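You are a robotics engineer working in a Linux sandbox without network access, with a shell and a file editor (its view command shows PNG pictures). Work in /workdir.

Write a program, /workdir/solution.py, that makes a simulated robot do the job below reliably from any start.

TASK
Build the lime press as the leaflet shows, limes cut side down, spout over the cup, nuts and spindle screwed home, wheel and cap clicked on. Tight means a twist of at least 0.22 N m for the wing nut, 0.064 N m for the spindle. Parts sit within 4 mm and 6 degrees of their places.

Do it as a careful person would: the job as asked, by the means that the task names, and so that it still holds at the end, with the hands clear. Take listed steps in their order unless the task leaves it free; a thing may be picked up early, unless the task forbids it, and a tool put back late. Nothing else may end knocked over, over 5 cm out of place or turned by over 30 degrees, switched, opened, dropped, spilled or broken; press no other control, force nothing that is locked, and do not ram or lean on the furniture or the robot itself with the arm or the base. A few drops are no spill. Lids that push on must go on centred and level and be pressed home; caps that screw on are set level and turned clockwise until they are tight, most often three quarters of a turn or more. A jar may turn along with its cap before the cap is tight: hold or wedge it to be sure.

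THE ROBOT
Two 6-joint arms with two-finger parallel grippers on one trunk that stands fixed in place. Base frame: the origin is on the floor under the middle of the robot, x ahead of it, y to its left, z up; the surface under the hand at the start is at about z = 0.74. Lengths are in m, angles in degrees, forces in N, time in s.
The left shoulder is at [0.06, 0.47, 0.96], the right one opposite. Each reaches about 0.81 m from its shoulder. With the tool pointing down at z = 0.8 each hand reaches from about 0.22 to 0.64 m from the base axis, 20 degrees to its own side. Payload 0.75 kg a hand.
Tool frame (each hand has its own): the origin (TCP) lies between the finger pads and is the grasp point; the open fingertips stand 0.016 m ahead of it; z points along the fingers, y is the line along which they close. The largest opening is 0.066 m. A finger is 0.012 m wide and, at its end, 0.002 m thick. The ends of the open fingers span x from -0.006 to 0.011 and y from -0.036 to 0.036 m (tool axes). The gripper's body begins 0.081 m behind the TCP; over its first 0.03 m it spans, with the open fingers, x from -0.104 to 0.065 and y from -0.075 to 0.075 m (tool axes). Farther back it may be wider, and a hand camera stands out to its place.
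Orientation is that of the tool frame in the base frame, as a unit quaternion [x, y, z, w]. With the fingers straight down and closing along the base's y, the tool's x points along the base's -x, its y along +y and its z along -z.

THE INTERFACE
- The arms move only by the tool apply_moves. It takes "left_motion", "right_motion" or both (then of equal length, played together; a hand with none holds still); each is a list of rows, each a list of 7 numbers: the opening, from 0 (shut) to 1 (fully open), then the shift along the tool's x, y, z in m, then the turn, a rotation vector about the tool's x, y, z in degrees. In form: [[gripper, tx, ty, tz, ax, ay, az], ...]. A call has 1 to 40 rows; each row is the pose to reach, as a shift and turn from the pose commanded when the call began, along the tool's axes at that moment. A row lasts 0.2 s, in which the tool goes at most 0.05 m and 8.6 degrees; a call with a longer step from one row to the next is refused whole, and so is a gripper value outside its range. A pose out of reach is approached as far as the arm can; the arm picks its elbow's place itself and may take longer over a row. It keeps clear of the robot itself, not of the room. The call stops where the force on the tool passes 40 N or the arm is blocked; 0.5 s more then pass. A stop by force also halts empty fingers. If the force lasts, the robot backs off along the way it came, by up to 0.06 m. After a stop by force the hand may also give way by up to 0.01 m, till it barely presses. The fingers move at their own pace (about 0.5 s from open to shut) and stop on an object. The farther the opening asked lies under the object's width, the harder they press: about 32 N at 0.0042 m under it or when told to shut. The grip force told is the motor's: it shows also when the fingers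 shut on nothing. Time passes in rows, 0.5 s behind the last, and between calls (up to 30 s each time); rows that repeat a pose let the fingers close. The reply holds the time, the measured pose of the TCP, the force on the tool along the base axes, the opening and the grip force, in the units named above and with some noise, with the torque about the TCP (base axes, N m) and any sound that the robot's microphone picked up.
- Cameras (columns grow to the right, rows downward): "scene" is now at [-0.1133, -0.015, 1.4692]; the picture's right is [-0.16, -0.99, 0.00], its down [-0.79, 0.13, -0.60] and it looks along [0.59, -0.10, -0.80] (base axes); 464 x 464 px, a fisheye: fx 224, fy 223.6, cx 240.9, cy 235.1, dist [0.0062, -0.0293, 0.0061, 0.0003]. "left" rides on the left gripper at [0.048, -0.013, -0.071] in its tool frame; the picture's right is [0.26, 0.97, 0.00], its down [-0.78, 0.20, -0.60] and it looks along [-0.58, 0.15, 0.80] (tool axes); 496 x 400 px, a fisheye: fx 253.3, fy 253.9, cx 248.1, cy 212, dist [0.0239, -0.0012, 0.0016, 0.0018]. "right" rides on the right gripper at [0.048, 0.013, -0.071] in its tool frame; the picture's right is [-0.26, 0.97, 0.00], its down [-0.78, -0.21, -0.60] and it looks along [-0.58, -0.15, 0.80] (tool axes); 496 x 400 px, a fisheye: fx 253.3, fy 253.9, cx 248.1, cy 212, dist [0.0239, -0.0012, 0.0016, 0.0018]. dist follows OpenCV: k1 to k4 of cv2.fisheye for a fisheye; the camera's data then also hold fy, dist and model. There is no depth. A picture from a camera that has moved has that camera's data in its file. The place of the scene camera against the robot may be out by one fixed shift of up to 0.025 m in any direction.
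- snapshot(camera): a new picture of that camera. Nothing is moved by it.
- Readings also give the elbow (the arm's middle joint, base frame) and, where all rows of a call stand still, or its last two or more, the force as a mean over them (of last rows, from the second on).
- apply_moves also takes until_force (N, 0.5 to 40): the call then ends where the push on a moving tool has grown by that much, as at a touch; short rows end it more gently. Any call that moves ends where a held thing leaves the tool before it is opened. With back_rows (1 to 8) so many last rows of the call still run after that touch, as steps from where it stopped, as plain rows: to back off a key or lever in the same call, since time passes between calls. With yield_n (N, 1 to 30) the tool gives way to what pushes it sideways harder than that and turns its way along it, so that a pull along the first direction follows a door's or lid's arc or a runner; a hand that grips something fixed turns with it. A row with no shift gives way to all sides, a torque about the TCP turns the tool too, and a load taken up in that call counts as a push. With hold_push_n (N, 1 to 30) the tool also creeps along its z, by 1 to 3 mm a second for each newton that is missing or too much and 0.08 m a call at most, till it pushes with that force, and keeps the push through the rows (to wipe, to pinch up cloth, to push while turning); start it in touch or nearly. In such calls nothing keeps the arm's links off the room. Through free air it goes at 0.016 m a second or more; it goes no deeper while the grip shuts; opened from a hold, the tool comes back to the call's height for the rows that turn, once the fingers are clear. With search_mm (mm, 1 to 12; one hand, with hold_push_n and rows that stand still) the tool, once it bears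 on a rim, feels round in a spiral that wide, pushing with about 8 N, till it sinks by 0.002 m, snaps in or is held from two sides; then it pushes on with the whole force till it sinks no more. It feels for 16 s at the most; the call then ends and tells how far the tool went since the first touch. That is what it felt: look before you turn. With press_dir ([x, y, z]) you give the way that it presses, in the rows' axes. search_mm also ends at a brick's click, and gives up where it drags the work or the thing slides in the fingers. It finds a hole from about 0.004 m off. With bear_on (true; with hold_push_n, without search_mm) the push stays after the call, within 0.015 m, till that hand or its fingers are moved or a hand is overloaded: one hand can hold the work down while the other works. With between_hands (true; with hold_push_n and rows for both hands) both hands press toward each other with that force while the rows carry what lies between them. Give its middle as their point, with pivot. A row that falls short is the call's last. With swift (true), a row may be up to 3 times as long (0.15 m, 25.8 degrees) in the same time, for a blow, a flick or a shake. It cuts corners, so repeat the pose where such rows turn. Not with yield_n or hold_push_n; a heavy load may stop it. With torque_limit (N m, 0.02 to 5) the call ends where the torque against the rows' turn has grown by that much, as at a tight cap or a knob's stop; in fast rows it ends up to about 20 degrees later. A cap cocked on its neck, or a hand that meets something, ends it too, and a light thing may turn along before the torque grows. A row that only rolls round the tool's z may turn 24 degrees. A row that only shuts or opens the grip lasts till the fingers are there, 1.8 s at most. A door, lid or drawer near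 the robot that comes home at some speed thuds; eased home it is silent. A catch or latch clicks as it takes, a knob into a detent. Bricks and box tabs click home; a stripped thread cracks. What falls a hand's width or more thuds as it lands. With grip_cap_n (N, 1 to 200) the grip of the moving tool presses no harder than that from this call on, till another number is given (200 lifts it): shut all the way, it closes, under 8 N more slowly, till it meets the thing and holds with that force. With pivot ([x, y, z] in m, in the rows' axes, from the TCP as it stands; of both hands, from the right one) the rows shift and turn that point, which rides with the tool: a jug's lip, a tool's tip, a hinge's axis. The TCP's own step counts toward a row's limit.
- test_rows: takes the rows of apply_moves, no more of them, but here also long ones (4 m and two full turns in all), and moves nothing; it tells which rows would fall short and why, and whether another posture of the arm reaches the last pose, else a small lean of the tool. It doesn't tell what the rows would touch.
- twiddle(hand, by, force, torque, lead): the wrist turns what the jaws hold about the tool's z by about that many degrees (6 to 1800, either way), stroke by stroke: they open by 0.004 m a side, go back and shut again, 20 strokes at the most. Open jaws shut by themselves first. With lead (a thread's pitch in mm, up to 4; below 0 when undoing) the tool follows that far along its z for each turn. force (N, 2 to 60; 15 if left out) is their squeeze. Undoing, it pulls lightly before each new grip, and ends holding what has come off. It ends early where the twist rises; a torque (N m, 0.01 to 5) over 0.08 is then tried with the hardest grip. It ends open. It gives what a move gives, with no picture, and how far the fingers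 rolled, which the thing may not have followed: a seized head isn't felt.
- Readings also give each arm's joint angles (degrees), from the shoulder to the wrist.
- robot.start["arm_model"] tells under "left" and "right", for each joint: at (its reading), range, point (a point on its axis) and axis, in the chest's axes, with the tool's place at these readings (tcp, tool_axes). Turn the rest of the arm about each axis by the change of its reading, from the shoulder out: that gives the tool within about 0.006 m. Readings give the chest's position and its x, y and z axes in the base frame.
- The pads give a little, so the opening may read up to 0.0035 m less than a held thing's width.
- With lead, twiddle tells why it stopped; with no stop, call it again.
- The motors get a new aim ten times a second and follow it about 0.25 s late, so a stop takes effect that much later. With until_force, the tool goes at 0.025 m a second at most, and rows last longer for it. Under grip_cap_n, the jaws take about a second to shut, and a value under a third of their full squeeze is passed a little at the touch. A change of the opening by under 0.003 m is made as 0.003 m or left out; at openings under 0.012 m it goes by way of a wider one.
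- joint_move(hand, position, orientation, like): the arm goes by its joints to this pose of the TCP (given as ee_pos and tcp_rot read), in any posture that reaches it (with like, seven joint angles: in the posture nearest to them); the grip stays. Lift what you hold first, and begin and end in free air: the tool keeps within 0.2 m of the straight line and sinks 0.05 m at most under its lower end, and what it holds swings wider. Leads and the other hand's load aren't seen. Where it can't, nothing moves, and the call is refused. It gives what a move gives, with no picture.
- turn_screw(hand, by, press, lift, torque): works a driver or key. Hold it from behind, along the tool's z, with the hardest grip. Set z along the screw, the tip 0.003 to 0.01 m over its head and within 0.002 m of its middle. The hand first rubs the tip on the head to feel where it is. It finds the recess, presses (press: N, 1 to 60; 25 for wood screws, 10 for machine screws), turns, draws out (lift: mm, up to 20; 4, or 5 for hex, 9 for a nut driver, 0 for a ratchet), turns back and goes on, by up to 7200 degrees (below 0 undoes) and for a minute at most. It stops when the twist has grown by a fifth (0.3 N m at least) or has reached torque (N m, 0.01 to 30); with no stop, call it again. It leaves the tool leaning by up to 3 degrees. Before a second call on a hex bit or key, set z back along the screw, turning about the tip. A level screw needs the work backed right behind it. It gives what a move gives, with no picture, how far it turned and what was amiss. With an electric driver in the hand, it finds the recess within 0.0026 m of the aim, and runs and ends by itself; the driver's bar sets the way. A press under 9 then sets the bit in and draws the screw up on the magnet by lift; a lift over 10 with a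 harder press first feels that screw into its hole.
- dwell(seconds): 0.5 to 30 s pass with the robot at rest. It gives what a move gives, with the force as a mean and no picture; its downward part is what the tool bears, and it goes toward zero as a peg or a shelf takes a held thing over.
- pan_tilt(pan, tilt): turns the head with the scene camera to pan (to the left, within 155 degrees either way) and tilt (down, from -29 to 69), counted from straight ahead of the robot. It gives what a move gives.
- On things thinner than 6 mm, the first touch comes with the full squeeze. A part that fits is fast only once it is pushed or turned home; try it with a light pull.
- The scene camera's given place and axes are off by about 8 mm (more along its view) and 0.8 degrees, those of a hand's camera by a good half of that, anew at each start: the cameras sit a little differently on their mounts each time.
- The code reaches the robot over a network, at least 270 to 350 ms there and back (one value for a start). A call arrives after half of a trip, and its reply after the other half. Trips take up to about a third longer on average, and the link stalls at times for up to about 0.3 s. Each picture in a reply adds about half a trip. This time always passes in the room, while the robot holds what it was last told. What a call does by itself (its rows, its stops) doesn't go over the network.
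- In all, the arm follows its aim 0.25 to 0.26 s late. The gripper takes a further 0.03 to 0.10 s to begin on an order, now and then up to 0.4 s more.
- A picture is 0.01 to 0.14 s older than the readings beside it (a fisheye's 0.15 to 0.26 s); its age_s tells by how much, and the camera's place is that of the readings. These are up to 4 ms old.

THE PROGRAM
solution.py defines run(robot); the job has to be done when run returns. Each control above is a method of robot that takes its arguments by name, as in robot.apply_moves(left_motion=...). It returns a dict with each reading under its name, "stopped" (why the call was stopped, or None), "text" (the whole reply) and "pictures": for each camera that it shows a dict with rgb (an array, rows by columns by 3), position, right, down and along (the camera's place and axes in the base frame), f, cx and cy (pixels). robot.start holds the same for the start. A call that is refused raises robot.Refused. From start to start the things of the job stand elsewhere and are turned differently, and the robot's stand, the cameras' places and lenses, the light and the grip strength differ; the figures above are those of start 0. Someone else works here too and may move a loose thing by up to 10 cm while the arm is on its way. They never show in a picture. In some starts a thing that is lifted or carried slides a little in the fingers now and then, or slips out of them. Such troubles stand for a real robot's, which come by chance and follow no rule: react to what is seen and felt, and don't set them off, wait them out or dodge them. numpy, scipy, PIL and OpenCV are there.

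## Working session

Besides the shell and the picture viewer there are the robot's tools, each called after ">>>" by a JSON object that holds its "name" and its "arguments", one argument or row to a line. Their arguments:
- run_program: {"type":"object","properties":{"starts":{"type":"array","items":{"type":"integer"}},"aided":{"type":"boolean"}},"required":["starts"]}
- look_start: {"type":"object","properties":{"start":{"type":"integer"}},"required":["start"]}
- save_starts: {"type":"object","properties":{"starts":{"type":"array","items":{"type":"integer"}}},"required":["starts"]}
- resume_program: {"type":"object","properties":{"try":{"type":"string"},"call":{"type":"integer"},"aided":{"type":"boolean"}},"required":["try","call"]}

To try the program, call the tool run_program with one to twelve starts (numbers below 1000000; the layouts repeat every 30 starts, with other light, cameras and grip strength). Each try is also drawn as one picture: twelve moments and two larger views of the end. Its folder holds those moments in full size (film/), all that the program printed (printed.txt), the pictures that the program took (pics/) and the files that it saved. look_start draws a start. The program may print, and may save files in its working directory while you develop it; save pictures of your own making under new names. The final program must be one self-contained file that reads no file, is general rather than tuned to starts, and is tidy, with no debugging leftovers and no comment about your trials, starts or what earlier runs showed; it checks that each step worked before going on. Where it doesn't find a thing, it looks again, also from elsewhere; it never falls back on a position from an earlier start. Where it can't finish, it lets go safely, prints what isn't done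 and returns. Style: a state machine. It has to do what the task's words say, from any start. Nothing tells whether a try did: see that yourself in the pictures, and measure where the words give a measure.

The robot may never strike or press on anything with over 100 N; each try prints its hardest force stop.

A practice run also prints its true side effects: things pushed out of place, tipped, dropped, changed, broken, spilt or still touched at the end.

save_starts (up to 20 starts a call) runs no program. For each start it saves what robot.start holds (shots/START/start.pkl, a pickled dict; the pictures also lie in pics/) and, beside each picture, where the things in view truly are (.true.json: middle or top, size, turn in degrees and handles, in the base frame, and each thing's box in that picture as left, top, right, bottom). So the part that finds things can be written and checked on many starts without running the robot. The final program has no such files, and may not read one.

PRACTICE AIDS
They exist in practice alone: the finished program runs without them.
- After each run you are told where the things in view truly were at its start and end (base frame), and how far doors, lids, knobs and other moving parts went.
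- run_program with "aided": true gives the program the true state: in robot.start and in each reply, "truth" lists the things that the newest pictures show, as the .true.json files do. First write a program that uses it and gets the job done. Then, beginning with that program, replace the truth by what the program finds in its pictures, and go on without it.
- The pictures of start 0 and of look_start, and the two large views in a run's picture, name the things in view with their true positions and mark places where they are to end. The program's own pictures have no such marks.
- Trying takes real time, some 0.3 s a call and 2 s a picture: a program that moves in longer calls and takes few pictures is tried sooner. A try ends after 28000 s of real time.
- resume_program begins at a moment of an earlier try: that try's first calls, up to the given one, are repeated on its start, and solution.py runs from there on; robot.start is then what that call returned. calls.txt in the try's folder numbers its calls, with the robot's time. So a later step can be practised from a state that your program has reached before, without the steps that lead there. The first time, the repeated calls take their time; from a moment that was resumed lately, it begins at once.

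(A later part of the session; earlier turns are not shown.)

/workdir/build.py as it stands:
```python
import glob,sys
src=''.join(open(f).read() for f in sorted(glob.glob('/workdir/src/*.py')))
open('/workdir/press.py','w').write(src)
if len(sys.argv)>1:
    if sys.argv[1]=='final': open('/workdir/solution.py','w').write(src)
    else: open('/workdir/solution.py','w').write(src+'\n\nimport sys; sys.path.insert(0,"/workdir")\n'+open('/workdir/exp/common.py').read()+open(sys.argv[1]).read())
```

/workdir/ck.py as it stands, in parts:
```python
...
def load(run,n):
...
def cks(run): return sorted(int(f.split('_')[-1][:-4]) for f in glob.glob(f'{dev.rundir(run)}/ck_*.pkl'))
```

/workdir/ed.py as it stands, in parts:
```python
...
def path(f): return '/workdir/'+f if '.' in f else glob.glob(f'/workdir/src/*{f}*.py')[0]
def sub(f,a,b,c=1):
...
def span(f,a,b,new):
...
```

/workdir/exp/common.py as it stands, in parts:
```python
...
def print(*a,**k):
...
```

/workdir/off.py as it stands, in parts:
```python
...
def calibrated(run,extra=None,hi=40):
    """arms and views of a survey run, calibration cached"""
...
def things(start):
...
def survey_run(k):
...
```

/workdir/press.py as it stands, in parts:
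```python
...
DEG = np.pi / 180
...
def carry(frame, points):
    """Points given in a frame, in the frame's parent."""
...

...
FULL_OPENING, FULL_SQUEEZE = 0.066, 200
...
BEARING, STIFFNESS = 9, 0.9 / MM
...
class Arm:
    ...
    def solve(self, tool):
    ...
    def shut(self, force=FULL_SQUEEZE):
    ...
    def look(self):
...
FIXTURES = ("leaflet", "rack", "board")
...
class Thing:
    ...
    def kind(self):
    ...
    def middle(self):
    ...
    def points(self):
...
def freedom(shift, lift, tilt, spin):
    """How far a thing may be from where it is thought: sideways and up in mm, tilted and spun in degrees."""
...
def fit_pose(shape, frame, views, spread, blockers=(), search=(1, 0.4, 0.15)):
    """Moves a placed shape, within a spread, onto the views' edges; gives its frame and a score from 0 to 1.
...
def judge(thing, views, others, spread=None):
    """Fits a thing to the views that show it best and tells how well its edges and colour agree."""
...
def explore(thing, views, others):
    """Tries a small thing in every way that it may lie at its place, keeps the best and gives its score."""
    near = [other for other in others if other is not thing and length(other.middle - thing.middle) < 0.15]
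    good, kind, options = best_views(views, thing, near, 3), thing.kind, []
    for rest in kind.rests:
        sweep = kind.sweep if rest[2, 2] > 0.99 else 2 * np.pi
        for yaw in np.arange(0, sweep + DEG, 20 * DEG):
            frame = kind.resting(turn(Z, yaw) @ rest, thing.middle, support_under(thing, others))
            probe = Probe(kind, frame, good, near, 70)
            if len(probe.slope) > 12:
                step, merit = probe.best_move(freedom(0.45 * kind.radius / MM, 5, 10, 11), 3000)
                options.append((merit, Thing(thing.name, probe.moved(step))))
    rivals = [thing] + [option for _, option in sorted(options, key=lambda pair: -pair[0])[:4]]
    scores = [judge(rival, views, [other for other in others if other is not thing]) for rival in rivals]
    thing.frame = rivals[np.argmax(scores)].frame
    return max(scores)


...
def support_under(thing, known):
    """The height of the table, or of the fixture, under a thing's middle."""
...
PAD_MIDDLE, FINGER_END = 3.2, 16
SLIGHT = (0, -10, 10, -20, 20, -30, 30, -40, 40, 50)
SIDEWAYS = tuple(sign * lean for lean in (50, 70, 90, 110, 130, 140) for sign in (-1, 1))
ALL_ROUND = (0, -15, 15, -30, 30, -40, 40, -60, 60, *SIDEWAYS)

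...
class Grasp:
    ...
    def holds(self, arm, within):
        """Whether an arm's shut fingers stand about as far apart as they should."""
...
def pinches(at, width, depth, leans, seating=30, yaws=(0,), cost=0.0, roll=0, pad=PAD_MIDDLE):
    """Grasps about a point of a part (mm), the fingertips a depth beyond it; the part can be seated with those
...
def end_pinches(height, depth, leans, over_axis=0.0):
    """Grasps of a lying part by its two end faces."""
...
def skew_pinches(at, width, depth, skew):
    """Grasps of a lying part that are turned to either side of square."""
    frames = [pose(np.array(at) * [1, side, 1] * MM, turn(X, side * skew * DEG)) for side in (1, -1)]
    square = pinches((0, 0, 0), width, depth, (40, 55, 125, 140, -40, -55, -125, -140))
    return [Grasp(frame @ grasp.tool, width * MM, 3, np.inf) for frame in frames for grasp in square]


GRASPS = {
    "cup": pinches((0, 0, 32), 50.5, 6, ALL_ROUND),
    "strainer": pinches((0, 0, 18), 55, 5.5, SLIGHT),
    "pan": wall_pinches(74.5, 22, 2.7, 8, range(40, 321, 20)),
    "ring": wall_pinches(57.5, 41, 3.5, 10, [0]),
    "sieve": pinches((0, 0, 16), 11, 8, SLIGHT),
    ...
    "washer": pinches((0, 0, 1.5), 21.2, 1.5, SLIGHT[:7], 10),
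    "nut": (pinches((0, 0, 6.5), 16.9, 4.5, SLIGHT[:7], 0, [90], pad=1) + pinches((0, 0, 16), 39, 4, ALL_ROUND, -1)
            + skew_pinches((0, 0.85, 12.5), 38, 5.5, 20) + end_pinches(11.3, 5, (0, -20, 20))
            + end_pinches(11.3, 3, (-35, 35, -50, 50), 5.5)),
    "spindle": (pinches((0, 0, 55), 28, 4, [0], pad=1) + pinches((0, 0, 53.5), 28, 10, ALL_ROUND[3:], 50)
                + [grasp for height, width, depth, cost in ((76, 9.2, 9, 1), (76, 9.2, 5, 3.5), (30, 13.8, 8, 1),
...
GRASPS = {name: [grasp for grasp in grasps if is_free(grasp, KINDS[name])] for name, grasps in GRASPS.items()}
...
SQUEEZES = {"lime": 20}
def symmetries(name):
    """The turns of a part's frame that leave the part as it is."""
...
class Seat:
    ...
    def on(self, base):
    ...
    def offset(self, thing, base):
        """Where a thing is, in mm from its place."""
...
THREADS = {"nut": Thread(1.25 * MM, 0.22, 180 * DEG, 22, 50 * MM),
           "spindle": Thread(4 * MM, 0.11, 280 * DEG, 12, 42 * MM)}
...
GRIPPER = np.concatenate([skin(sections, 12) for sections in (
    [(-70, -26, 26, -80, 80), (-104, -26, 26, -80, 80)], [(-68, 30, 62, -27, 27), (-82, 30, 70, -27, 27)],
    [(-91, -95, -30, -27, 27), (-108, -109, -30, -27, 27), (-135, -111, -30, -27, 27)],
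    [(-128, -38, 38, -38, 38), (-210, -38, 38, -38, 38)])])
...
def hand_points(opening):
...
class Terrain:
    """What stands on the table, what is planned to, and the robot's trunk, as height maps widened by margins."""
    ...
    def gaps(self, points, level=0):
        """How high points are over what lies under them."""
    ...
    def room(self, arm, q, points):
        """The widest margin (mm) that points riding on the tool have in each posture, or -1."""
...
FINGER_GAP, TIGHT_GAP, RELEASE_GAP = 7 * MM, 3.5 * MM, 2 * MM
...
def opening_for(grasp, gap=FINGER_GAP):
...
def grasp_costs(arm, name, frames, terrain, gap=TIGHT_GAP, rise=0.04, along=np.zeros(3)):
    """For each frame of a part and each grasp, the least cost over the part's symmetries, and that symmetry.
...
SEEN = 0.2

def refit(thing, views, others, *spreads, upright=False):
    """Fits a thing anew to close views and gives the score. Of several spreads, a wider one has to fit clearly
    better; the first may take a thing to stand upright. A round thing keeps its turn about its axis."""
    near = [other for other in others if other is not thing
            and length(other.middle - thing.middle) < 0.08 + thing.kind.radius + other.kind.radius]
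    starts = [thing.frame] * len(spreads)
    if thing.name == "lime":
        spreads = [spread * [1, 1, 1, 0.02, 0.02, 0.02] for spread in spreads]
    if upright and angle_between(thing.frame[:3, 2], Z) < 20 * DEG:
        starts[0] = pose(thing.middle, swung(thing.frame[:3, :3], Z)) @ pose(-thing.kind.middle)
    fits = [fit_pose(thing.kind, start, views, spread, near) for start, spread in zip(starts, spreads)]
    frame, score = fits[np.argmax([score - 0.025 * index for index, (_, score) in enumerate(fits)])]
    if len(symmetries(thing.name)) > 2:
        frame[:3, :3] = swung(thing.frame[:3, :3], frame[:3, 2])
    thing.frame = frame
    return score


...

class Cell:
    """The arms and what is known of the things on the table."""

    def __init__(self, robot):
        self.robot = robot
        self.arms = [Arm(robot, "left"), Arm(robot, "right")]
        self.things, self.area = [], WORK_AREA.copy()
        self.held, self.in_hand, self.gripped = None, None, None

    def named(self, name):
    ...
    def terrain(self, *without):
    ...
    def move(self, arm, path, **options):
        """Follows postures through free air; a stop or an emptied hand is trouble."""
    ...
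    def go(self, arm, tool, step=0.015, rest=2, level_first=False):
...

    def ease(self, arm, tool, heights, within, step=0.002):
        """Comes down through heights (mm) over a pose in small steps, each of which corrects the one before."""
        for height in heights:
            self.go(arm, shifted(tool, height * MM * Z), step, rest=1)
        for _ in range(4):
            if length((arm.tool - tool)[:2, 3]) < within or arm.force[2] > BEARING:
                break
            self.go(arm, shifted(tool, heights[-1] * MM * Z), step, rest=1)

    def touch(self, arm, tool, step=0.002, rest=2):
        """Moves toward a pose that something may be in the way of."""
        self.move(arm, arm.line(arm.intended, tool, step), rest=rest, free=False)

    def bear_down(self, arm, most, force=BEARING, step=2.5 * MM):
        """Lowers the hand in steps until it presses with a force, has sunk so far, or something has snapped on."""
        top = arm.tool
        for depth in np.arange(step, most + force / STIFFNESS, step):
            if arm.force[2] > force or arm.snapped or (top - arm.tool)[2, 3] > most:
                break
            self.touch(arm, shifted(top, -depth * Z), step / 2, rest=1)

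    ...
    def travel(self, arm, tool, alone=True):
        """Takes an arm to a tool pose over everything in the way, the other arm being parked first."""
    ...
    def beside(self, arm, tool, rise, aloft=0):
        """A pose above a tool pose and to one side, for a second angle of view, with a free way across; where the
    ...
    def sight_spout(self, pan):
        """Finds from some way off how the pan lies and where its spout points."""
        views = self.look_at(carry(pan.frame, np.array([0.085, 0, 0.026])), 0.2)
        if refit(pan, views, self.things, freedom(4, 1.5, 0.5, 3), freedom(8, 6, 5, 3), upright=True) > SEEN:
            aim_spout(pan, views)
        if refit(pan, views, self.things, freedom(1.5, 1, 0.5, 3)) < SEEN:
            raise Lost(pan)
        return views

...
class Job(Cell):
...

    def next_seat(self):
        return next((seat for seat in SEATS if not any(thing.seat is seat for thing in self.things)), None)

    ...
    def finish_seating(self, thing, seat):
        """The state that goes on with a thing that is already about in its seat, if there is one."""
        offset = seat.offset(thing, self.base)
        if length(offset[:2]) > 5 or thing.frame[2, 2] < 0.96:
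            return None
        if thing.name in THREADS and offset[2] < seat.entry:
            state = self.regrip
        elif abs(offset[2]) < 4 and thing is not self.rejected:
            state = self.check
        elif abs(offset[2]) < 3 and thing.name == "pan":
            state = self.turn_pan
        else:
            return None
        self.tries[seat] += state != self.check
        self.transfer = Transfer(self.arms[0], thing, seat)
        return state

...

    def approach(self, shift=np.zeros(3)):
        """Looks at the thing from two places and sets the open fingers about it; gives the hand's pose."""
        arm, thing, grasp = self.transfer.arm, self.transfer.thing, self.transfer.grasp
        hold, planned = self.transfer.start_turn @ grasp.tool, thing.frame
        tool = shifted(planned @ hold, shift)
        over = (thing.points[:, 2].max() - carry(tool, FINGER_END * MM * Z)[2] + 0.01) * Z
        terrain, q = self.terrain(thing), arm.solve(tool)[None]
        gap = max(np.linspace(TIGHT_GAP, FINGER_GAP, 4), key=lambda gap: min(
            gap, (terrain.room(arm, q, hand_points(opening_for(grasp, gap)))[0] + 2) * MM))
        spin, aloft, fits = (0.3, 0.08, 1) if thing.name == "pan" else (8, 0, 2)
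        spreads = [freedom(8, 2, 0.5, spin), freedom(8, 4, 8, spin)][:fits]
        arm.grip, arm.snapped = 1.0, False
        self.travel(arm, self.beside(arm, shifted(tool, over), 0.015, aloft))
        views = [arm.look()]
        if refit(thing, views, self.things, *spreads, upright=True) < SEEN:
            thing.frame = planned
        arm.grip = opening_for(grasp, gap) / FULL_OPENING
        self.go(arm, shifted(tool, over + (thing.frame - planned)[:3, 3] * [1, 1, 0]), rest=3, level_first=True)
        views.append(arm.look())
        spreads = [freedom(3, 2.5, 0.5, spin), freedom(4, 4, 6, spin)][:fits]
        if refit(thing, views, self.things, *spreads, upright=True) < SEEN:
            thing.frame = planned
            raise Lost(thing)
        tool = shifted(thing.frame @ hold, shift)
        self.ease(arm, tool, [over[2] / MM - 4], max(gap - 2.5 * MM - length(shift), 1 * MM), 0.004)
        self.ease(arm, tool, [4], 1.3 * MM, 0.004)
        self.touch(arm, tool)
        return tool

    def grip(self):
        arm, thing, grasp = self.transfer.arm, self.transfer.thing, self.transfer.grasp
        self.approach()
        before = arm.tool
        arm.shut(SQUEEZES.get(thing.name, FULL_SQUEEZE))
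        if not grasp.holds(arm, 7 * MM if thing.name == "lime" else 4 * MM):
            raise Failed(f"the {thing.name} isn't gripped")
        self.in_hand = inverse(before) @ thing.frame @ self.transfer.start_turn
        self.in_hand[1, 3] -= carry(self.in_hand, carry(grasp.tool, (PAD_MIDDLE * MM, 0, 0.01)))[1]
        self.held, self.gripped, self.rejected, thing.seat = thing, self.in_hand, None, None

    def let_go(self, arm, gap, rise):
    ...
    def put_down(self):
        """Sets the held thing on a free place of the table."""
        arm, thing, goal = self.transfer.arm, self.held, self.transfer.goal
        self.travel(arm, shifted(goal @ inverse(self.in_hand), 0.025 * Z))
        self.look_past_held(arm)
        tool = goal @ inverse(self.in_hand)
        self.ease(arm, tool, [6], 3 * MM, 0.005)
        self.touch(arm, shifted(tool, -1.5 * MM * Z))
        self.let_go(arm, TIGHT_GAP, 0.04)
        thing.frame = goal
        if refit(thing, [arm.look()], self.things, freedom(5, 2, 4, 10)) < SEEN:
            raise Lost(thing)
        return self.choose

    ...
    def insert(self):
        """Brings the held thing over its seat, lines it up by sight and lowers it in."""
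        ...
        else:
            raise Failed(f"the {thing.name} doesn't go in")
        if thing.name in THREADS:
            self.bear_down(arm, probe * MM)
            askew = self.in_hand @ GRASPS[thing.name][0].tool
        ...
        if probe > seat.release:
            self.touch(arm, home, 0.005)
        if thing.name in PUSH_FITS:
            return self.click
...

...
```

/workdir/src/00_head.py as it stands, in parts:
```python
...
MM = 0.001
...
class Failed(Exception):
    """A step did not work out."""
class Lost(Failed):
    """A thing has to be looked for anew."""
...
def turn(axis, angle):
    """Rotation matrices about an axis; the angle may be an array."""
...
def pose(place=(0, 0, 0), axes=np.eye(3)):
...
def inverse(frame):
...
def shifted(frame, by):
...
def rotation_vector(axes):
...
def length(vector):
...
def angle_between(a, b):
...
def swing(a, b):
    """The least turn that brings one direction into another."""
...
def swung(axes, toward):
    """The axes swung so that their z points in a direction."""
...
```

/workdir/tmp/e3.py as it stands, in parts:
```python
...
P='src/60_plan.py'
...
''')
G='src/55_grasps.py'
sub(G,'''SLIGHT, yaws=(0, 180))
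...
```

```bash
cd /workdir && python3 tr.py 042.35 | cut -c1-900 | tail -8; echo; python3 tr.py 042.39 | cut -c1-700 | tail -9; cat > /tmp/t10.py <<'E'
import glob,re,numpy as np
rows=[]
for f in sorted(glob.glob('/workdir/runs/042*/trace.txt')+glob.glob('/workdir/runs/03[2-8]*/trace.txt')):
    L=open(f).read().split('\n')
    for i,l in enumerate(L):
        w=l.split()
        if len(w)>7 and w[2]=='STATE' and w[3] in('pick','regrip'):
            j=i+1
            while j<len(L) and 'STATE' not in L[j]: j+=1
            seg=L[i:j];T=[s for s in seg if 'TOUCH' in s]
            if not T: continue
            nums=[float(x) for x in re.findall(r'-?\d+\.\d*',T[0].split('err')[1])]
            fail=[s for s in seg if 'PRINT' in s]
            rows.append((np.linalg.norm(nums[:3]),f.split('/')[3],T[0].split()[0],w[4],w[5],w[7:9],nums[:3],nums[8],fail[0].split('PRINT')[1] if fail else ''))
print(len(rows))
for r in sorted(rows,reverse=True):
    if r[0]>3 and r[4]!='nut' or r[-1] and r[4]!='nut': print(f'{r[0]:.1f}',*r[1:])
E
python3 /tmp/t10.py
```

```text
629 right nut stage w39 lean110. |639 put_down.
646 right nut stage w39 lean40. PRINT pick: the nut isn't gripped |658 recover
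660 right nut stage w39 lean50 PRINT pick: the nut isn't where it should be |664 recover |665 search |670 locate [('pan', np.float64(0.32)), ('spindle', np.float64(0.32))] missing []
670 right nut stage w39 lean50. PRINT pick: the nut isn't gripped |679 recover
681 right nut stage w39 lean60 PRINT pick: the nut isn't where it should be |685 recover |686 search |691 locate [('pan', np.float64(0.32)), ('spindle', np.float64(0.32))] missing []
691 left nut seat w17 lean0. |700 insert.. |712 screw |763 check CHECK nut [-0.9 -0.6 0.4] [ 0. -0.2 -52.2] True
768 right nut stage w39 lean90. PRINT pick: the nut isn't gripped |777 recover
779 right nut stage w39 lean70 PRINT pick: the nut isn't where it should be |783 recover |784 search |788 locate [('pan', np.float64(0.32)), ('spindle', np.float64(0.32)), ('nut', 0.0)] missing [] |788 regrip PRINT regrip: the left arm has no free way |789 recover |789 regrip PRINT regrip: the left arm has no free way |789 recover |789 regrip PRINT regrip: the left arm has no free way |789 recover |789 regrip PRINT regrip: the left arm has no free way |789 recover |789 regrip PRINT regrip: the left arm has no free way |789 recover |789 finish |789 report PRINT not done: nut, spindle, wheel, cap PRINT clock 1801.8 calls 789 cpu 248 real 1614 MB 317

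658 right nut stage w11 lean90. |669 put_down.
677 right nut stage w39 lean50. PRINT pick: the nut isn't gripped |685 recover
687 right nut stage w39 lean60 PRINT pick: the nut isn't where it should be |691 recover |692 search |697 locate [('spindle', np.float64(0.33))] missing []
697 left nut seat w17 lean0. |706 insert.. |719 screw |768 check CHECK nut [-0.4 -0.2 0.4] [ 0.1 -0. -53.6] True
773 right nut stage w39 lean40. PRINT pick: the nut isn't gripped |782 recover
784 left nut stage w39 lean40 PRINT pick: the nut isn't where it should be |789 recover |790 search |795 locate [('spindle', np.float64(0.33))] missing []
795 right nut stage w39 lean60. |805 put_down.
812 left nut seat w17 lean0. |822 insert.... |835 screw |881 check CHECK nut [ 0.5 -0.7 0. ] [ -0. -0.1 -60. ] True |886 centre
890 right spindle stage w28 lean90. ['stopped in row 4 (right hand): the held thing left the tool; the com PRINT pick: the spindle has slipped out of the fingers |906 recover |908 search |913 locate [('spindle', np.float64(0.32))] missing [] PRINT choose: the spindle can't be brought to its place as it seems to lie |913 recover |914 search |918 locate [('spindle', np.float64(0.32))] missing [] PRINT choose: the spindle can't be brought to its place as it seems to lie |918 recover |919 search |923 locate [('spindle', np.float64(0.32))] missing [] PRINT choose: the spindle can't be brought to its place as it seems to lie |923 recover |924 search |928 locate [('spindle', np.float64(0.32))] miss
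572
12.8 042_start39 904 right spindle ['w28', 'lean90'] [2.2, -9.0, -8.9] 5.7  pick: the spindle has slipped out of the fingers
5.5 038_start38 299 left lime ['w44', 'lean25'] [4.2, 1.2, -3.4] 3.1 
4.6 038_start38 1061 right spindle ['w9', 'lean70'] [-0.2, -4.0, -2.2] 3.7  pick: the spindle isn't gripped
4.4 042_start41 377 left lime ['w44', 'lean25'] [-1.6, 2.8, -3.0] 2.7 
4.3 032_start55 358 left lime ['w44', 'lean25'] [-3.6, 1.1, -2.1] 2.2 
4.0 042_start36 480 left sleeve ['w18', 'lean20'] [-1.8, 0.1, -3.6] 1.9 
3.9 032_start55 522 left crossbar ['w30', 'lean10'] [1.5, 1.6, -3.2] 2.3 
3.8 034_start50 263 left ring ['w4', 'lean20'] [2.9, -1.5, -2.0] 2.8 
3.6 032_start55 985 right cap ['w18', 'lean30'] [3.6, 0.3, -0.4] 5.5 
3.4 042_start39 94 left cup ['w50', 'lean15'] [-2.0, 0.7, -2.7] 1.9 
3.4 042_start36 368 left lime ['w44', 'lean25'] [-3.2, -0.3, -1.2] 2.6 
3.3 038_start38 488 right sleeve ['w18', 'lean40'] [-2.9, 0.5, -1.5] 3.1 
3.2 042_start36 232 left ring ['w4', 'lean0'] [-1.9, 1.6, -2.0] 1.7 
3.1 042_start39 421 right sleeve ['w18', 'lean30'] [-2.5, -0.2, -1.9] 3.1 
3.1 042_start35 504 right crossbar ['w30', 'lean0'] [-1.9, -2.5, 0.2] 2.3 
3.1 042_start32 437 left lime ['w44', 'lean25'] [-3.0, 0.4, -0.5] 2.8 
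3.0 034_start50 699 right washer ['w21', 'lean0'] [0.9, -2.4, 1.6] 2.4 
1.4 042_start36 257 left sieve ['w11', 'lean0'] [1.4, -0.2, 0.2] 2.4  pick: the sieve has slipped out of the fingers
0.8 042_start36 612 right washer ['w21', 'lean0'] [0.1, -0.5, -0.6] 6.6  pick: the washer has slipped out of the fingers
0.3 042_start35 358 left plate ['w23', 'lean10'] [0.1, -0.3, -0.1] 3.4  pick: the plate has slipped out of the fingers
```

```bash
cd /workdir && python3 tr.py 042.39 890 907 | cut -c1-200; python3 tr.py 042.35 768 789 | cut -c1-200 | grep -v " open "; cat ed.py
```

```text
890 2057s/1807 fit base [888, 890] 0.51 [-0.8 -1. -0.3] [-0. 0.1 0.1] 0.2s
890 2057s/1807 fit ring [888, 890] 0.59 [-0.1 0.2 -0.1] [-0. -0.1 0. ] 0.1s
890 2057s/1807 fit plate [888, 890] 0.50 [ 0.1 0. -0.3] [-0.1 -0.1 0. ] 0.1s
890 2057s/1807 CENTRE ring[ 0.4 -0.8 0.1] plate[-0.6 0.5 1. ]
890 2057s/1807 STATE choose
890 2057s/1810 STATE pick right spindle stage w28 lean90
891 2066s/1813 l 23 [ 300. 400. 1030.] err [ 0.9 0.6 -3.6] [ 0.1 -0.6 -0.2] F [ 6. -1.6 2.1] op65.5
892 2074s/1816 r 28 [ 709.4 -321.5 810.9] err [ 0.2 3. -0.7] [-0.2 0. -0.1] F [-1. -0.1 3. ] op66.0
893 2074s/1817 fit spindle [893] 0.39 [-0.4 -1.1 4.2] [-0. 2.4 -3.1] 0.1s
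894 2076s/1818 r 4 [ 734. -308.5 795.9] err [-4. 5.4 2.6] [-0.6 -0.3 -0. ] F [-10.7 -2.1 2.2] op35.0
895 2076s/1819 fit spindle [893, 895] 0.39 [-0.3 -0.1 0.9] [0. 0.2 0.4] 0.1s
896 2078s/1819 r 2 [ 735.3 -306.9 788.4] err [-0.9 0.5 -0.3] [ 0.1 -0.2 -0.2] F [-15.8 -4.4 2.5] op35.0
897 2080s/1820 r 1 [ 735.3 -306.9 788.4] err [-1.2 0.7 0. ] [ 0.1 -0.2 -0.2] F [4.9 0.6 1.7] op35.0
898 2081s/1821 r 1 [ 735.3 -306.9 788.4] err [-1.5 2.1 1. ] [-0.2 0.2 0.2] F [-4.5 -1.9 1.5] op35.0
899 2082s/1821 r 1 [ 735.3 -306.9 788.4] err [-1.7 3. 0.9] [-0.4 0.2 0.1] F [-14.6 -2.9 2. ] op35.0
900 2083s/1822 r 1 [ 735.3 -306.9 788.4] err [-2.9 1.4 0.2] [-0.1 -0.3 -0.4] F [-15.6 -3.5 2.5] op35.0
901 2086s/1823 r 7 [ 735.3 -306.9 763.2] err [ 2.8 -1.6 -4.5] [ 0. -0.1 0. ] F [-14.8 -3.6 4.1] op35.0
902 2087s/1823 r 2 [ 735.3 -306.9 763.2] err [ 1.6 -4.3 -5. ] [0.5 0. 0.3] F [-4.7 -1.5 2.7] op35.0
903 2088s/1824 r 2 [ 735.3 -306.9 763.2] err [ 0.4 -3.5 -4.8] [ 0.3 -0. -0.3] F [-12.8 -2. 3.5] op35.0
904 2091s/1825 r 5 TOUCH [ 735.3 -306.9 759.2] err [ 2.2 -9. -8.9] [1.1 0.3 0.2] F [-11.8 -3.3 5.7] op35.0
905 2092s/1825 r open 0.0 -> 24.5 sq33 moved [ 2. -2.3 -1. ]
906 2094s/1826 r 4 [ 740.5 -306.5 798.9] err [-3.7 7. 9.8] [-0.7 -0.3 0.1] F [-15.2 -3.6 2.7] op0.0 stopped in row 4 (right hand): the held thing left the tool; the commanded pose is now the measured 
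906 2094s/1826 PRINT pick: the spindle has slipped out of the fingers
906 2094s/1826 STATE recover right spindle stage w28 lean90
907 2096s/1827 r open 7.0 -> 6.0 sq0 moved [ 0.6 -0.2 0.3]
768 1794s/1577 fit base [765, 768] 0.40 [0.5 0.4 0.3] [ 0.1 -0.1 -0.2] 0.2s
768 1794s/1577 fit nut [765, 768] 0.21 [-1.1 -0.1 -0.4] [-0.2 0.1 -0. ] 0.2s
768 1794s/1577 CHECK nut [-0.9 -0.6 0.4] [ 0. -0.2 -52.2] True
768 1794s/1577 STATE choose
768 1794s/1582 STATE pick right nut stage w39 lean90
769 1802s/1584 l 13 [ 300. 400. 1030.] err [ 1.8 -1.9 -0.8] [-0.1 -0.2 -0. ] F [ 5.6 -1.9 3.2] op66.0
770 1808s/1586 r 21 [ 577. -385.4 805.4] err [0.8 0.7 3.7] [ 0.3 0.3 -0.3] F [-1. 0. 2.9] op66.0
771 1808s/1587 fit nut [771] 0.38 [ 0.5 -2.7 -0.2] [-0. -0. 0.5] 0.1s
772 1810s/1588 r 3 [ 577. -358.3 790.4] err [1.7 2.4 1.2] [ 0.1 -0.2 -0.2] F [1.6 1.6 3.4] op53.0
773 1810s/1589 fit nut [771, 773] 0.38 [ 0. -0. -0.] [-0. -0. -0.3] 0.1s
774 1812s/1589 r 1 [ 577. -358.2 786.7] err [-0.1 -0.4 1. ] [0.1 0.1 0.2] F [-10.8 -1.7 1.3] op53.0
775 1814s/1590 r 4 [ 577. -358.2 772.3] err [ 0.5 -0.7 1.2] [0.2 0.2 0.1] F [2.6 0.7 1.6] op53.0
776 1815s/1590 r 2 TOUCH [ 577. -358.2 768.3] err [ 0.8 -0.6 1.9] [0.2 0.3 0.1] F [-3. 0.1 2.7] op53.0
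777 1817s/1591 PRINT pick: the nut isn't gripped
777 1817s/1591 STATE recover right nut stage w39 lean90
779 1820s/1593 r 4 [ 576.1 -358.6 794.9] err [-0.1 0.3 4.6] [ 0.1 0.2 -0. ] F [ 2.9 0. -5.3] op9.6
779 1820s/1593 STATE choose
779 1820s/1596 STATE pick right nut stage w39 lean70
780 1826s/1597 r 6 [ 572. -388.1 804.8] err [1.2 1.2 2.2] [ 0. 0.5 -0.2] F [ 9.3 1.2 -4.5] op66.0
781 1826s/1598 fit nut [781] 0.13 [-3. -5.5 -1.1] [-0.1 1.1 0.7] 0.1s
782 1828s/1599 r 3 [ 572.7 -358.1 789.8] err [2.2 1. 2.1] [-0. 0.1 -0.1] F [0.2 0.3 3.3] op53.0
783 1828s/1600 fit nut [781, 783] 0.09 [-2.6 1.5 -1. ] [0.1 0. 0.3] 0.1s
783 1828s/1600 PRINT pick: the nut isn't where it should be
783 1828s/1600 STATE recover right nut stage w39 lean70
784 1831s/1601 r 4 [ 571.3 -357. 817. ] err [ 1.3 -0.2 1.2] [-0.1 -0.1 -0.1] F [ 1.3 -0.6 -5.1] op53.0
784 1831s/1601 STATE choose
784 1831s/1601 STATE search
785 1834s/1602 r 11 [ 575. -371.9 894.1] err [ 0.3 0.5 -0.2] [ 0.2 -0.2 0.2] F [-12.3 -2. -1.6] op66.0
787 1840s/1605 r 14 [ 597.7 -401. 887.1] err [-0.4 0.5 -0.6] [-0.2 0.2 -0.1] F [1.4 0.3 2.6] op66.0
788 1840s/1606 STATE locate
788 1840s/1608 [('pan', np.float64(0.32)), ('spindle', np.float64(0.32)), ('nut', 0.0)] missing []
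788 1840s/1608 STATE choose
788 1840s/1608 STATE regrip left nut seat None
789 1847s/1611 r 23 [ 300. -400. 1030.] err [-0.5 0.3 -0.3] [-0. -0.4 0.2] F [5.6 2.2 1.5] op66.0
789 1847s/1612 PRINT regrip: the left arm has no free way
789 1847s/1612 STATE recover left nut seat w17 lean0
789 1847s/1612 STATE choose
789 1847s/1612 STATE regrip left nut seat None
789 1847s/1612 PRINT regrip: the left arm has no free way
789 1847s/1612 STATE recover left nut seat w17 lean0
789 1847s/1612 STATE choose
789 1847s/1612 STATE regrip left nut seat None
789 1847s/1613 PRINT regrip: the left arm has no free way
789 1847s/1613 STATE recover left nut seat w17 lean0
789 1847s/1613 STATE choose
789 1847s/1613 STATE regrip left nut seat None
789 1847s/1613 PRINT regrip: the left arm has no free way
789 1847s/1613 STATE recover left nut seat w17 lean0
789 1847s/1613 STATE choose
789 1847s/1613 STATE regrip left nut seat None
789 1847s/1614 PRINT regrip: the left arm has no free way
789 1847s/1614 STATE recover left nut seat w17 lean0
789 1847s/1614 STATE choose
789 1847s/1614 STATE finish
789 1847s/1614 STATE report
789 1847s/1614 PRINT not done: nut, spindle, wheel, cap
789 1847s/1614 PRINT clock 1801.8 calls 789 cpu 248 real 1614 MB 317
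import glob
def path(f): return '/workdir/'+f if '.' in f else glob.glob(f'/workdir/src/*{f}*.py')[0]
def sub(f,a,b,c=1):
    f=path(f);s=open(f).read();assert a in s,(f,a);open(f,'w').write(s.replace(a,b) if c==0 else s.replace(a,b,c))
def span(f,a,b,new):
    f=path(f);s=open(f).read();i=s.index(a);j=s.index(b,i+1) if b else len(s);open(f,'w').write(s[:i]+new+s[j:])
```

```bash
cd /workdir && python3 fitview.py 042.39 893,895 spindle 0.16; cat > /tmp/t7.py <<'E'
import sys; sys.path.insert(0,'/workdir')
from ck import *
print(cks('042.39')[-22:-10])
job=load('042.39',890);tr=job.transfer;arm=tr.arm
tool=tr.thing.frame@tr.start_turn@tr.grasp.tool
print(job.state,tr.thing.middle,tr.thing.frame[:3,2],tool,arm.solve(tool)/DEG)
terr=job.terrain(tr.thing)
print(terr.gaps(carry(tool,hand_points(.035))).min(),terr.gaps(carry(tool,GRIPPER)).min())
c,t=grasp_costs(arm,'spindle',tr.thing.frame[None],terr)
for i,v in enumerate(c[0]):
    if np.isfinite(v):
        g=GRASPS['spindle'][i];T=tr.thing.frame@symmetries('spindle')[t[0,i]]@g.tool
        print(i,round(g.width*1e3),round(v,1),T[:3,2],T[2,1].round(2),(arm.solve(T)/DEG).round(),round(terr.gaps(carry(T,GRIPPER)).min()*1e3,1))
E
python3 /tmp/t7.py
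```

```text
[805, 812, 822, 835, 881, 886, 890, 906, 908, 913, 914, 918]
pick [ 0.732 -0.303  0.757] [ 0.429 -0.899  0.087] [[ 0.429 -0.763  0.484  0.732]
 [-0.899 -0.412  0.147 -0.309]
 [ 0.087 -0.498 -0.863  0.763]
 [ 0.     0.     0.     1.   ]] [  12.877   68.614   36.621    2.917   44.489 -105.497]
-0.0010554791749792791 0.04100111158727526
11 28 7.4 [ 0.484  0.147 -0.863] -0.5 [  13.   69.   37.    3.   44. -105.] 41.0
23 9 10.1 [ 0.665  0.249 -0.704] -0.7 [   9.   62.   57.   26.   18. -130.] 15.1
24 9 9.9 [ 0.665  0.249 -0.704] 0.7 [ 9. 62. 56. 27. 19. 49.] 15.7
29 9 12.4 [ 0.665  0.249 -0.704] -0.7 [   9.   61.   59.   27.   18. -131.] 17.9
30 9 12.2 [ 0.665  0.249 -0.704] 0.7 [ 9. 61. 58. 27. 18. 48.] 18.5
31 14 11.7 [ 0.478  0.541 -0.692] -0.7 [   7.   66.   49.   50.   38. -152.] 9.8
32 14 11.6 [ 0.478  0.541 -0.692] 0.7 [ 7. 67. 47. 50. 39. 28.] 8.7
33 14 7.7 [ 0.484  0.147 -0.863] -0.5 [  15.   66.   41.    1.   42. -103.] 40.7
34 14 7.7 [ 0.484  0.147 -0.863] 0.5 [14. 67. 40.  2. 43. 77.] 41.2
35 14 8.6 [ 0.601 -0.169 -0.781] -0.5 [ 22.  68.  42. -34.  43. -70.] 25.8
36 14 8.6 [ 0.601 -0.169 -0.781] 0.5 [ 21.  67.  42. -34.  43. 109.] 28.2
41 14 13.0 [ 0.478  0.541 -0.692] -0.7 [   7.   65.   50.   51.   38. -153.] 11.8
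42 14 12.8 [ 0.478  0.541 -0.692] 0.7 [ 6. 66. 48. 50. 39. 28.] 10.8
43 14 9.0 [ 0.484  0.147 -0.863] -0.5 [  15.   66.   42.    1.   42. -103.] 43.3
44 14 9.0 [ 0.484  0.147 -0.863] 0.5 [14. 66. 41.  2. 42. 77.] 43.8
45 14 9.9 [ 0.601 -0.169 -0.781] -0.5 [ 22.  67.  43. -34.  43. -70.] 28.2
46 14 9.8 [ 0.601 -0.169 -0.781] 0.5 [ 21.  67.  43. -34.  43. 110.] 30.6
53 14 13.1 [ 0.478  0.541 -0.692] -0.7 [   9.   64.   54.   52.   36. -154.] 11.0
54 14 12.9 [ 0.478  0.541 -0.692] 0.7 [ 8. 65. 52. 51. 37. 27.] 9.9
55 14 9.2 [ 0.484  0.147 -0.863] -0.5 [  17.   65.   45.    0.   40. -100.] 42.6
56 14 9.2 [ 0.484  0.147 -0.863] 0.5 [16. 65. 44.  1. 41. 79.] 43.1
57 14 10.3 [ 0.601 -0.169 -0.781] -0.5 [ 24.  67.  44. -35.  44. -67.] 27.4
58 14 10.2 [ 0.601 -0.169 -0.781] 0.5 [ 23.  66.  44. -35.  43. 112.] 29.8
```

View /workdir/tmp/a.png

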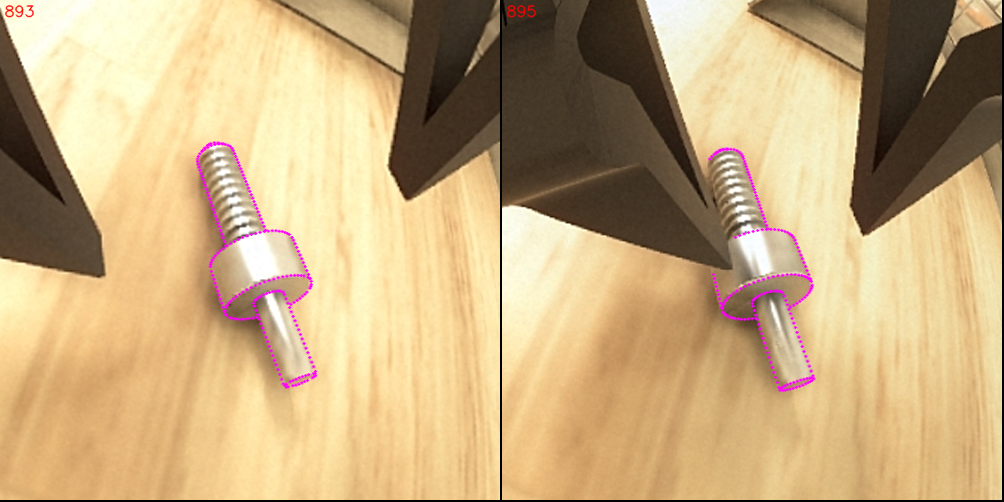

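```bash
cd /workdir && cp -r src tmp/src_042 && cat > /tmp/e1.py <<'E'
import sys; sys.path.insert(0,'/workdir')
from ed import *
sub('60_plan','[(-91, -95, -30, -27, 27), (-108, -109, -30, -27, 27), (-135, -111, -30, -27, 27)]','[(-84, -100, -30, -27, 27), (-101, -112, -30, -27, 27), (-135, -116, -30, -27, 27)]')
sub('55_grasps','SIDEWAYS = tuple(sign * lean for lean in (50, 70, 90, 110, 130, 140) for sign in (-1, 1))','SIDEWAYS = tuple(sign * lean for lean in (46, 55, 70, 90, 110, 125, 134, 140) for sign in (-1, 1))')
sub('55_grasps','ALL_ROUND = (0, -15, 15, -30, 30, -40, 40, -60, 60, *SIDEWAYS)','ALL_ROUND = (0, -15, 15, -30, 30, -40, 40, *SIDEWAYS)')
sub('55_grasps','depth, (40, 55, 125, 140, -40, -55, -125, -140))','depth, [sign * lean for lean in (40, 46, 60, 120, 134, 140) for sign in (-1, 1)])')
span('55_grasps','    "nut": (pinches','    "spindle": (','''    "nut": (pinches((0, 0, 6.5), 16.9, 4.5, SLIGHT[:7], 0, [90], pad=1) + pinches((0, 0, 16), 39, 7.3, ALL_ROUND, -1)
            + pinches((0, 0, 16), 39, 4.5, ALL_ROUND[5:], -1, cost=4)
            + skew_pinches((0, 0.85, 12.5), 38, 7.3, 20) + skew_pinches((0, 3.7, 11.45), 33.6, 7.3, 45)
            + end_pinches(11.3, 5, (0, -20, 20)) + end_pinches(11.3, 3, (-35, 35, -45, 45, -50, 50), 5.5)),
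''')
span('70_cell','def refit(','class Cell:','''def levelled(thing):
    """A thing's frame, turned about its middle into the nearest way to rest unless it is far from any."""
    ups = (np.array(thing.kind.rests)[:, 2] @ symmetries(thing.name)[:, :3, :3]).reshape(-1, 3) @ thing.frame[:3, :3].T
    up = ups[ups[:, 2].argmax()]
    if angle_between(up, Z) > 26 * DEG:
        return thing.frame
    return pose(thing.middle, swing(up, Z) @ thing.frame[:3, :3]) @ pose(-thing.kind.middle)


def settle(thing, others):
    """Levels a thing that seems a little tilted, and raises it if it seems sunk into what it lies on."""
    thing.frame = levelled(thing)
    thing.frame = shifted(thing.frame, np.clip(support_under(thing, others) - thing.points[:, 2].min(), 0, 0.008) * Z)


def rocks(thing):
    """Whether a thing is a nut on its side, which may have rolled onto either wing."""
    return thing.name == "nut" and abs(thing.frame[2, 2]) < 0.5


def refit(thing, views, others, *spreads, resting=False):
    """Fits a thing anew to close views and gives the score. Of several spreads, a wider one has to fit clearly
    better; the first may take a thing to rest level. A round thing keeps its turn about its axis."""
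    near = [other for other in others if other is not thing
            and length(other.middle - thing.middle) < 0.08 + thing.kind.radius + other.kind.radius]
    if thing.name == "lime":
        spreads = [spread * [1, 1, 1, 0.02, 0.02, 0.02] for spread in spreads]
    trials = [(thing.frame, spread, 0.025 * index) for index, spread in enumerate(spreads)]
    if resting:
        rolls = (0, -19, 19) if rocks(thing) else (0,)
        trials[:1] = [(levelled(thing) @ pose(axes=turn(Z, roll * DEG)), spreads[0], 0) for roll in rolls]
    fits = [fit_pose(thing.kind, start, views, spread, near) for start, spread, _ in trials]
    frame, score = fits[np.argmax([fit[1] - trial[2] for fit, trial in zip(fits, trials)])]
    if len(symmetries(thing.name)) > 2:
        frame[:3, :3] = swung(thing.frame[:3, :3], frame[:3, 2])
    thing.frame = frame
    return score


''')
sub('70_cell','upright=True','resting=True',0)
sub('80_job','upright=True','resting=True',0)
span('70_cell','    def ease(','    def touch(','''    def ease(self, arm, tool, heights, within, step=0.002, up=Z):
        """Comes down through heights (mm) over a pose in small steps, each of which corrects the one before."""
        for height in heights:
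            goal = shifted(tool, height * MM * up)
            self.go(arm, goal, step, rest=1)
        for _ in range(4):
            if length((arm.tool - goal)[:2, 3]) < within or arm.force[2] > BEARING:
                break
            self.go(arm, goal, step, rest=1)

''')
sub('70_cell','''    def bear_down(self''','''    def work_down(self, arm, tool):
        """Lowers the held thing to a pose; where it catches on the way, it is circled there under a light push."""
        self.touch(arm, tool, 0.005)
        for radius in (2 * MM, 3.5 * MM):
            height, share = (arm.tool - tool)[2, 3], np.linspace(0, 1, 25)
            if height > 7 * MM:
                circling = turn(Z, 6 * np.pi * share) @ (radius * X) + np.outer(height + (1 - 6 * share) * MM, Z)
                self.move(arm, arm.solve(shifted(tool, circling)), free=False)
                self.touch(arm, tool, 0.005)

    def bear_down(self''')
sub('80_job','''            self.touch(arm, home, 0.005)
''','''            self.work_down(arm, home)
''')
span('80_job','    def approach(','        self.in_hand = inverse(before)','''    def approach(self, shift=np.zeros(3)):
        """Looks at the thing from two places and sets the open fingers about it; gives the hand's pose."""
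        arm, thing, grasp = self.transfer.arm, self.transfer.thing, self.transfer.grasp
        hold, planned = self.transfer.start_turn @ grasp.tool, thing.frame
        tool = shifted(planned @ hold, shift)
        up = (Z - tool[2, 1] * tool[:3, 1]) / (1 - tool[2, 1] ** 2)
        over = (thing.points[:, 2].max() - carry(tool, FINGER_END * MM * Z)[2] + 0.01) * up
        terrain, q = self.terrain(thing), arm.solve(tool)[None]
        gap = max(np.linspace(TIGHT_GAP, FINGER_GAP, 4), key=lambda gap: min(
            gap, (terrain.room(arm, q, hand_points(opening_for(grasp, gap)))[0] + 2) * MM))
        spin, aloft, fits = (0.3, 0.08, 1) if thing.name == "pan" else (8, 0, 2)
        spreads = [freedom(8, 2, 0.5, spin), freedom(8, 4, 8, spin)][:fits]
        arm.grip, arm.snapped = 1.0, False
        self.travel(arm, self.beside(arm, shifted(tool, over), 0.015, aloft))
        views = [arm.look()]
        if refit(thing, views, self.things, *spreads, resting=True) < SEEN:
            thing.frame = planned
        arm.grip = opening_for(grasp, gap) / FULL_OPENING
        self.go(arm, shifted(tool, over + (thing.frame - planned)[:3, 3] * [1, 1, 0]), rest=3, level_first=True)
        views.append(arm.look())
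        spreads = [freedom(3, 2.5, 0.5, spin), freedom(4, 4, 6, spin)][:fits]
        if refit(thing, views, self.things, *spreads, resting=True) < SEEN:
            thing.frame = planned
            raise Lost(thing)
        tool = shifted(levelled(thing) @ hold, -1.2 * MM * Z) if rocks(thing) else shifted(thing.frame @ hold, shift)
        self.ease(arm, tool, [over[2] / MM - 4], max(gap - 2.5 * MM - length(shift), 1 * MM), 0.004, up)
        self.ease(arm, tool, [4], 1.3 * MM, 0.004, up)
        self.touch(arm, tool)
        if length((arm.tool - tool)[:3, 3]) > (6.5 + 2 * self.mishaps[arm, grasp]) * MM:
            raise Failed(f"the fingers don't get round the {thing.name}")
        return tool

    def grip(self):
        arm, thing, grasp = self.transfer.arm, self.transfer.thing, self.transfer.grasp
        self.approach()
        before = arm.tool
        arm.shut(SQUEEZES.get(thing.name, FULL_SQUEEZE))
        if not grasp.holds(arm, 7 * MM if thing.name == "lime" else 4 * MM):
            raise Lost(thing, "isn't gripped")
''')
sub('80_job','''        arm, thing, goal = self.transfer.arm, self.held, self.transfer.goal
''','''        arm, thing = self.transfer.arm, self.held
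        spin = rotation_vector((self.transfer.grasp.tool @ self.in_hand)[:3, :3])[2]
        goal = self.transfer.goal @ pose(axes=turn(Z, spin))
''')
sub('80_job','''        if refit(thing, [arm.look()], self.things, freedom(5, 2, 4, 10)) < SEEN:''','''        if refit(thing, [arm.look()], self.things, freedom(5, 2, 2, 12), resting=True) < SEEN:''')
span('80_job','        rivals = [thing]\n','    def next_seat','''        rivals = [((explore if thing.kind.small else judge)(thing, self.views, self.things), thing)]
        if seat and seat.name == thing.name and self.named("base"):
            seated = Thing(thing.name, seat.on(self.base))
            rivals.append((judge(seated, self.views, self.things), seated))
        score, best = max(rivals, key=lambda rival: rival[0])
        if score > self.sure:
            self.things.append(best)

''')
sub('80_job','thing.name in THREADS and offset[2] < seat.entry','thing.name in THREADS and -5 < offset[2] < seat.entry')
E
python3 /tmp/e1.py && grep -n "^X\|X, Y\|class Lost" -A6 src/00_head.py | head -40; awk 'length>120 {print FILENAME": "FNR}' src/*; cat dry2.py
```

```text
15:X, Y, Z = np.eye(3)
16-
17-
18-class Failed(Exception):
19-    """A step did not work out."""
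20-
21-
22:class Lost(Failed):
23-    """A thing has to be looked for anew."""
24-
25-    def __init__(self, thing, why="isn't where it should be"):
26-        super().__init__(f"the {thing.name} {why}")
27-        self.thing = thing
28-
"""dry run of Job.choose with instantaneous transfers: python3 dry2.py "range(30)" [seed]"""
import off,det,press as P,numpy as np,sys,time,pickle,cv2,dry,ck
from press import *
class Dry(Job):
    def sight_spout(s,pan): pass
    def centre(s): s.nudges=0;return s.choose
    def search(s): raise SystemExit
    def finish(s): return None
    def drag(s):
        e=s.way[-1];s.line+=f' || {e[:2,3].round(2)} {bearing(e[:3,0])/DEG:.0f}'
        if s.rng: e=pose(e[:3,3]+[*s.rng.normal(0,.003,2),0],turn(Z,s.rng.normal(0,3)*DEG)@e[:3,:3])
        s.base.frame=e;s.way=None;s.Q={a.side:a.solve(parking(a)) for a in s.arms};return s.choose
    def pick(s):
        tr=s.transfer;th=tr.thing;a=tr.arm;terr=s.terrain(th)
        if tr.seat: tr.goal=tr.seat.on(s.base)@tr.end_turn
        t1=th.frame@tr.start_turn@tr.grasp.tool;t2=shifted(tr.goal,Z*(tr.seat.release*MM if tr.seat else 0))@tr.grasp.tool;hp=hand_points(opening_for(tr.grasp,TIGHT_GAP))
        q1=a.solve(shifted(t1,Z*.04));route(a,s.Q[a.side],q1,s.terrain(),hp)
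        q2=a.solve(shifted(t2,Z*(.03+((tr.seat.entry-tr.seat.release)*MM if tr.seat else 0))))
        route(a,q1,q2,terr,np.concatenate([hp,carry(inverse(tr.grasp.tool),th.kind.points[::4])]));s.Q[a.side]=q2
        rm=[terr.room(a,a.solve(t)[None],hand_points(opening_for(tr.grasp,g)))[0] for t,g in((t1,TIGHT_GAP),(t2,RELEASE_GAP))]
        early=s.next_seat() is SEATS[0] and not tr.seat
        cut=early and not (s.way is not None and swept(s.way,th.points).any()) and th.name!='cup'
        th.frame=tr.seat.on(s.base) if tr.seat else tr.goal;th.seat=tr.seat;s.n+=1
        ln=max(angle_between(t[:3,2],-Z)/DEG for t in(t1,t2))
        if early or ln>42 or min(rm)<2: s.line+=f' {"*"*cut}{th.name}{a.side[0].upper()}'+(f'{ln:.0f}' if ln>25 else '')+(f'!{min(rm)}' if min(rm)<4 else '')
        return s.choose
def run(k,seed=None):
    s=Dry(ck.R());s.arms,_=off.calibrated(off.survey_run(k));s.things=det.things(k);edge=pickle.load(open(f'tmp/det{k}.pkl','rb'))[1]
    s.rng=np.random.default_rng(seed*100+k) if seed else None;t0=time.time()
    if s.rng:
        for t in s.things: t.frame=shifted(t.frame,np.array([*s.rng.normal(0,.001,2),0]))
    ys=np.concatenate([t.points[:,1] for t in s.things]);s.area=np.array([[edge,min(ys)],[0.76,max(ys)+.17]])
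    miss=s.missing();s.line=f'{k}: missing {miss}' if miss else f'{k}:';s.n=0;s.Q={a.side:a.solve(parking(a)) for a in s.arms}
    for seat in SEATS[::-1]:
        if seat.name in miss: miss.remove(seat.name);s.things.append(Thing(seat.name,pose((0.1,0,-1)),seat=seat))
    state=s.choose
    try:
        while state: state=state()
    except Failed as e: s.line+=f' FAILED {e} {s.transfer and s.transfer.thing.name}';cv2.imwrite(f'tmp/dry{k}.png',dry.draw(s.things,None,None))
    print(s.line,s.n,f'{time.time()-t0:.0f}s',flush=True)
if __name__=='__main__':
    for k in eval(sys.argv[1]): run(k,int(sys.argv[2]) if len(sys.argv)>2 else None)
```

```bash
cd /workdir && python3 - <<'E'
import sys; sys.path.insert(0,'/workdir')
from ed import *
sub('55_grasps','''    square = pinches((0, 0, 0), width, depth, [sign * lean for lean in (40, 46, 60, 120, 134, 140) for sign in (-1, 1)])
''','''    square = pinches((0, 0, 0), width, depth, [lean for lean in ALL_ROUND if 30 < abs(abs(lean) - 90) < 55])
''')
E
awk 'length>120 {print FILENAME": "FNR}' src/*; python3 build.py && timeout 100 python3 det.py "[10]" && cat > /tmp/t11.py <<'E'
import sys,time; sys.path.insert(0,'/workdir')
from ck import *
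import det,off
for k in eval(sys.argv[1]):
    arms,_=off.calibrated(off.survey_run(k));T=det.things(k);out=[];t0=time.time()
    for t in T: 
        if t.name not in (*FIXTURES,'base'): settle(t,T)
    for t in T:
        r=min(length(t.middle[:2]-a.shoulder[:2]) for a in arms)
        if t.name in (*FIXTURES,'base') or r<0.58 and t.name not in('nut','spindle','cap'): continue
        terr=Terrain([o for o in T if o is not t],arms)
        c=[grasp_costs(a,t.name,t.frame[None],terr)[0][0] for a in arms];best=min(x.min() for x in c);n=sum(np.isfinite(x).sum() for x in c)
        if best>6: out.append(f'{t.name} r{r:.2f} c{best:.0f} n{n}')
    print(k,out,f'{time.time()-t0:.0f}s',flush=True)
E
(python3 /tmp/t11.py "range(0,30,2)" > /tmp/o1 & python3 /tmp/t11.py "range(1,30,2)" > /tmp/o2; wait); sort -n /tmp/o1 /tmp/o2; python3 -c "
import press as P
print({k:len(v) for k,v in P.GRASPS.items()})"
```

```text
10 44s wrong [] missing [] weak [('nut', np.float64(0.21))]
0 [] 1s
1 [] 1s
2 [] 2s
3 ['spindle r0.64 c7 n4', 'nut r0.70 c7 n6'] 1s
4 [] 1s
5 [] 1s
6 [] 1s
7 [] 1s
8 ['cap r0.72 cinf n0'] 1s
9 ['spindle r0.69 c8 n16'] 1s
10 [] 1s
11 ['nut r0.68 c11 n7'] 1s
12 [] 1s
13 ['lime r0.69 c6 n1'] 1s
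14 [] 1s
15 [] 1s
16 ['nut r0.68 cinf n0'] 2s
17 [] 1s
18 [] 1s
19 [] 1s
20 ['nut r0.70 c7 n5'] 2s
21 ['spindle r0.71 c8 n2'] 1s
22 [] 1s
23 [] 1s
24 [] 1s
25 [] 1s
26 [] 2s
27 [] 2s
28 ['spindle r0.68 c7 n10', 'nut r0.69 c6 n8'] 1s
29 ['cap r0.68 cinf n0'] 2s
{'cup': 23, 'strainer': 10, 'pan': 283, 'ring': 14, 'sieve': 10, 'lime': 8, 'plate': 10, 'sleeve': 58, 'crossbar': 10, 'washer': 7, 'nut': 112, 'spindle': 77, 'wheel': 10, 'cap': 32, 'spout': 20, 'rim': 20}
```

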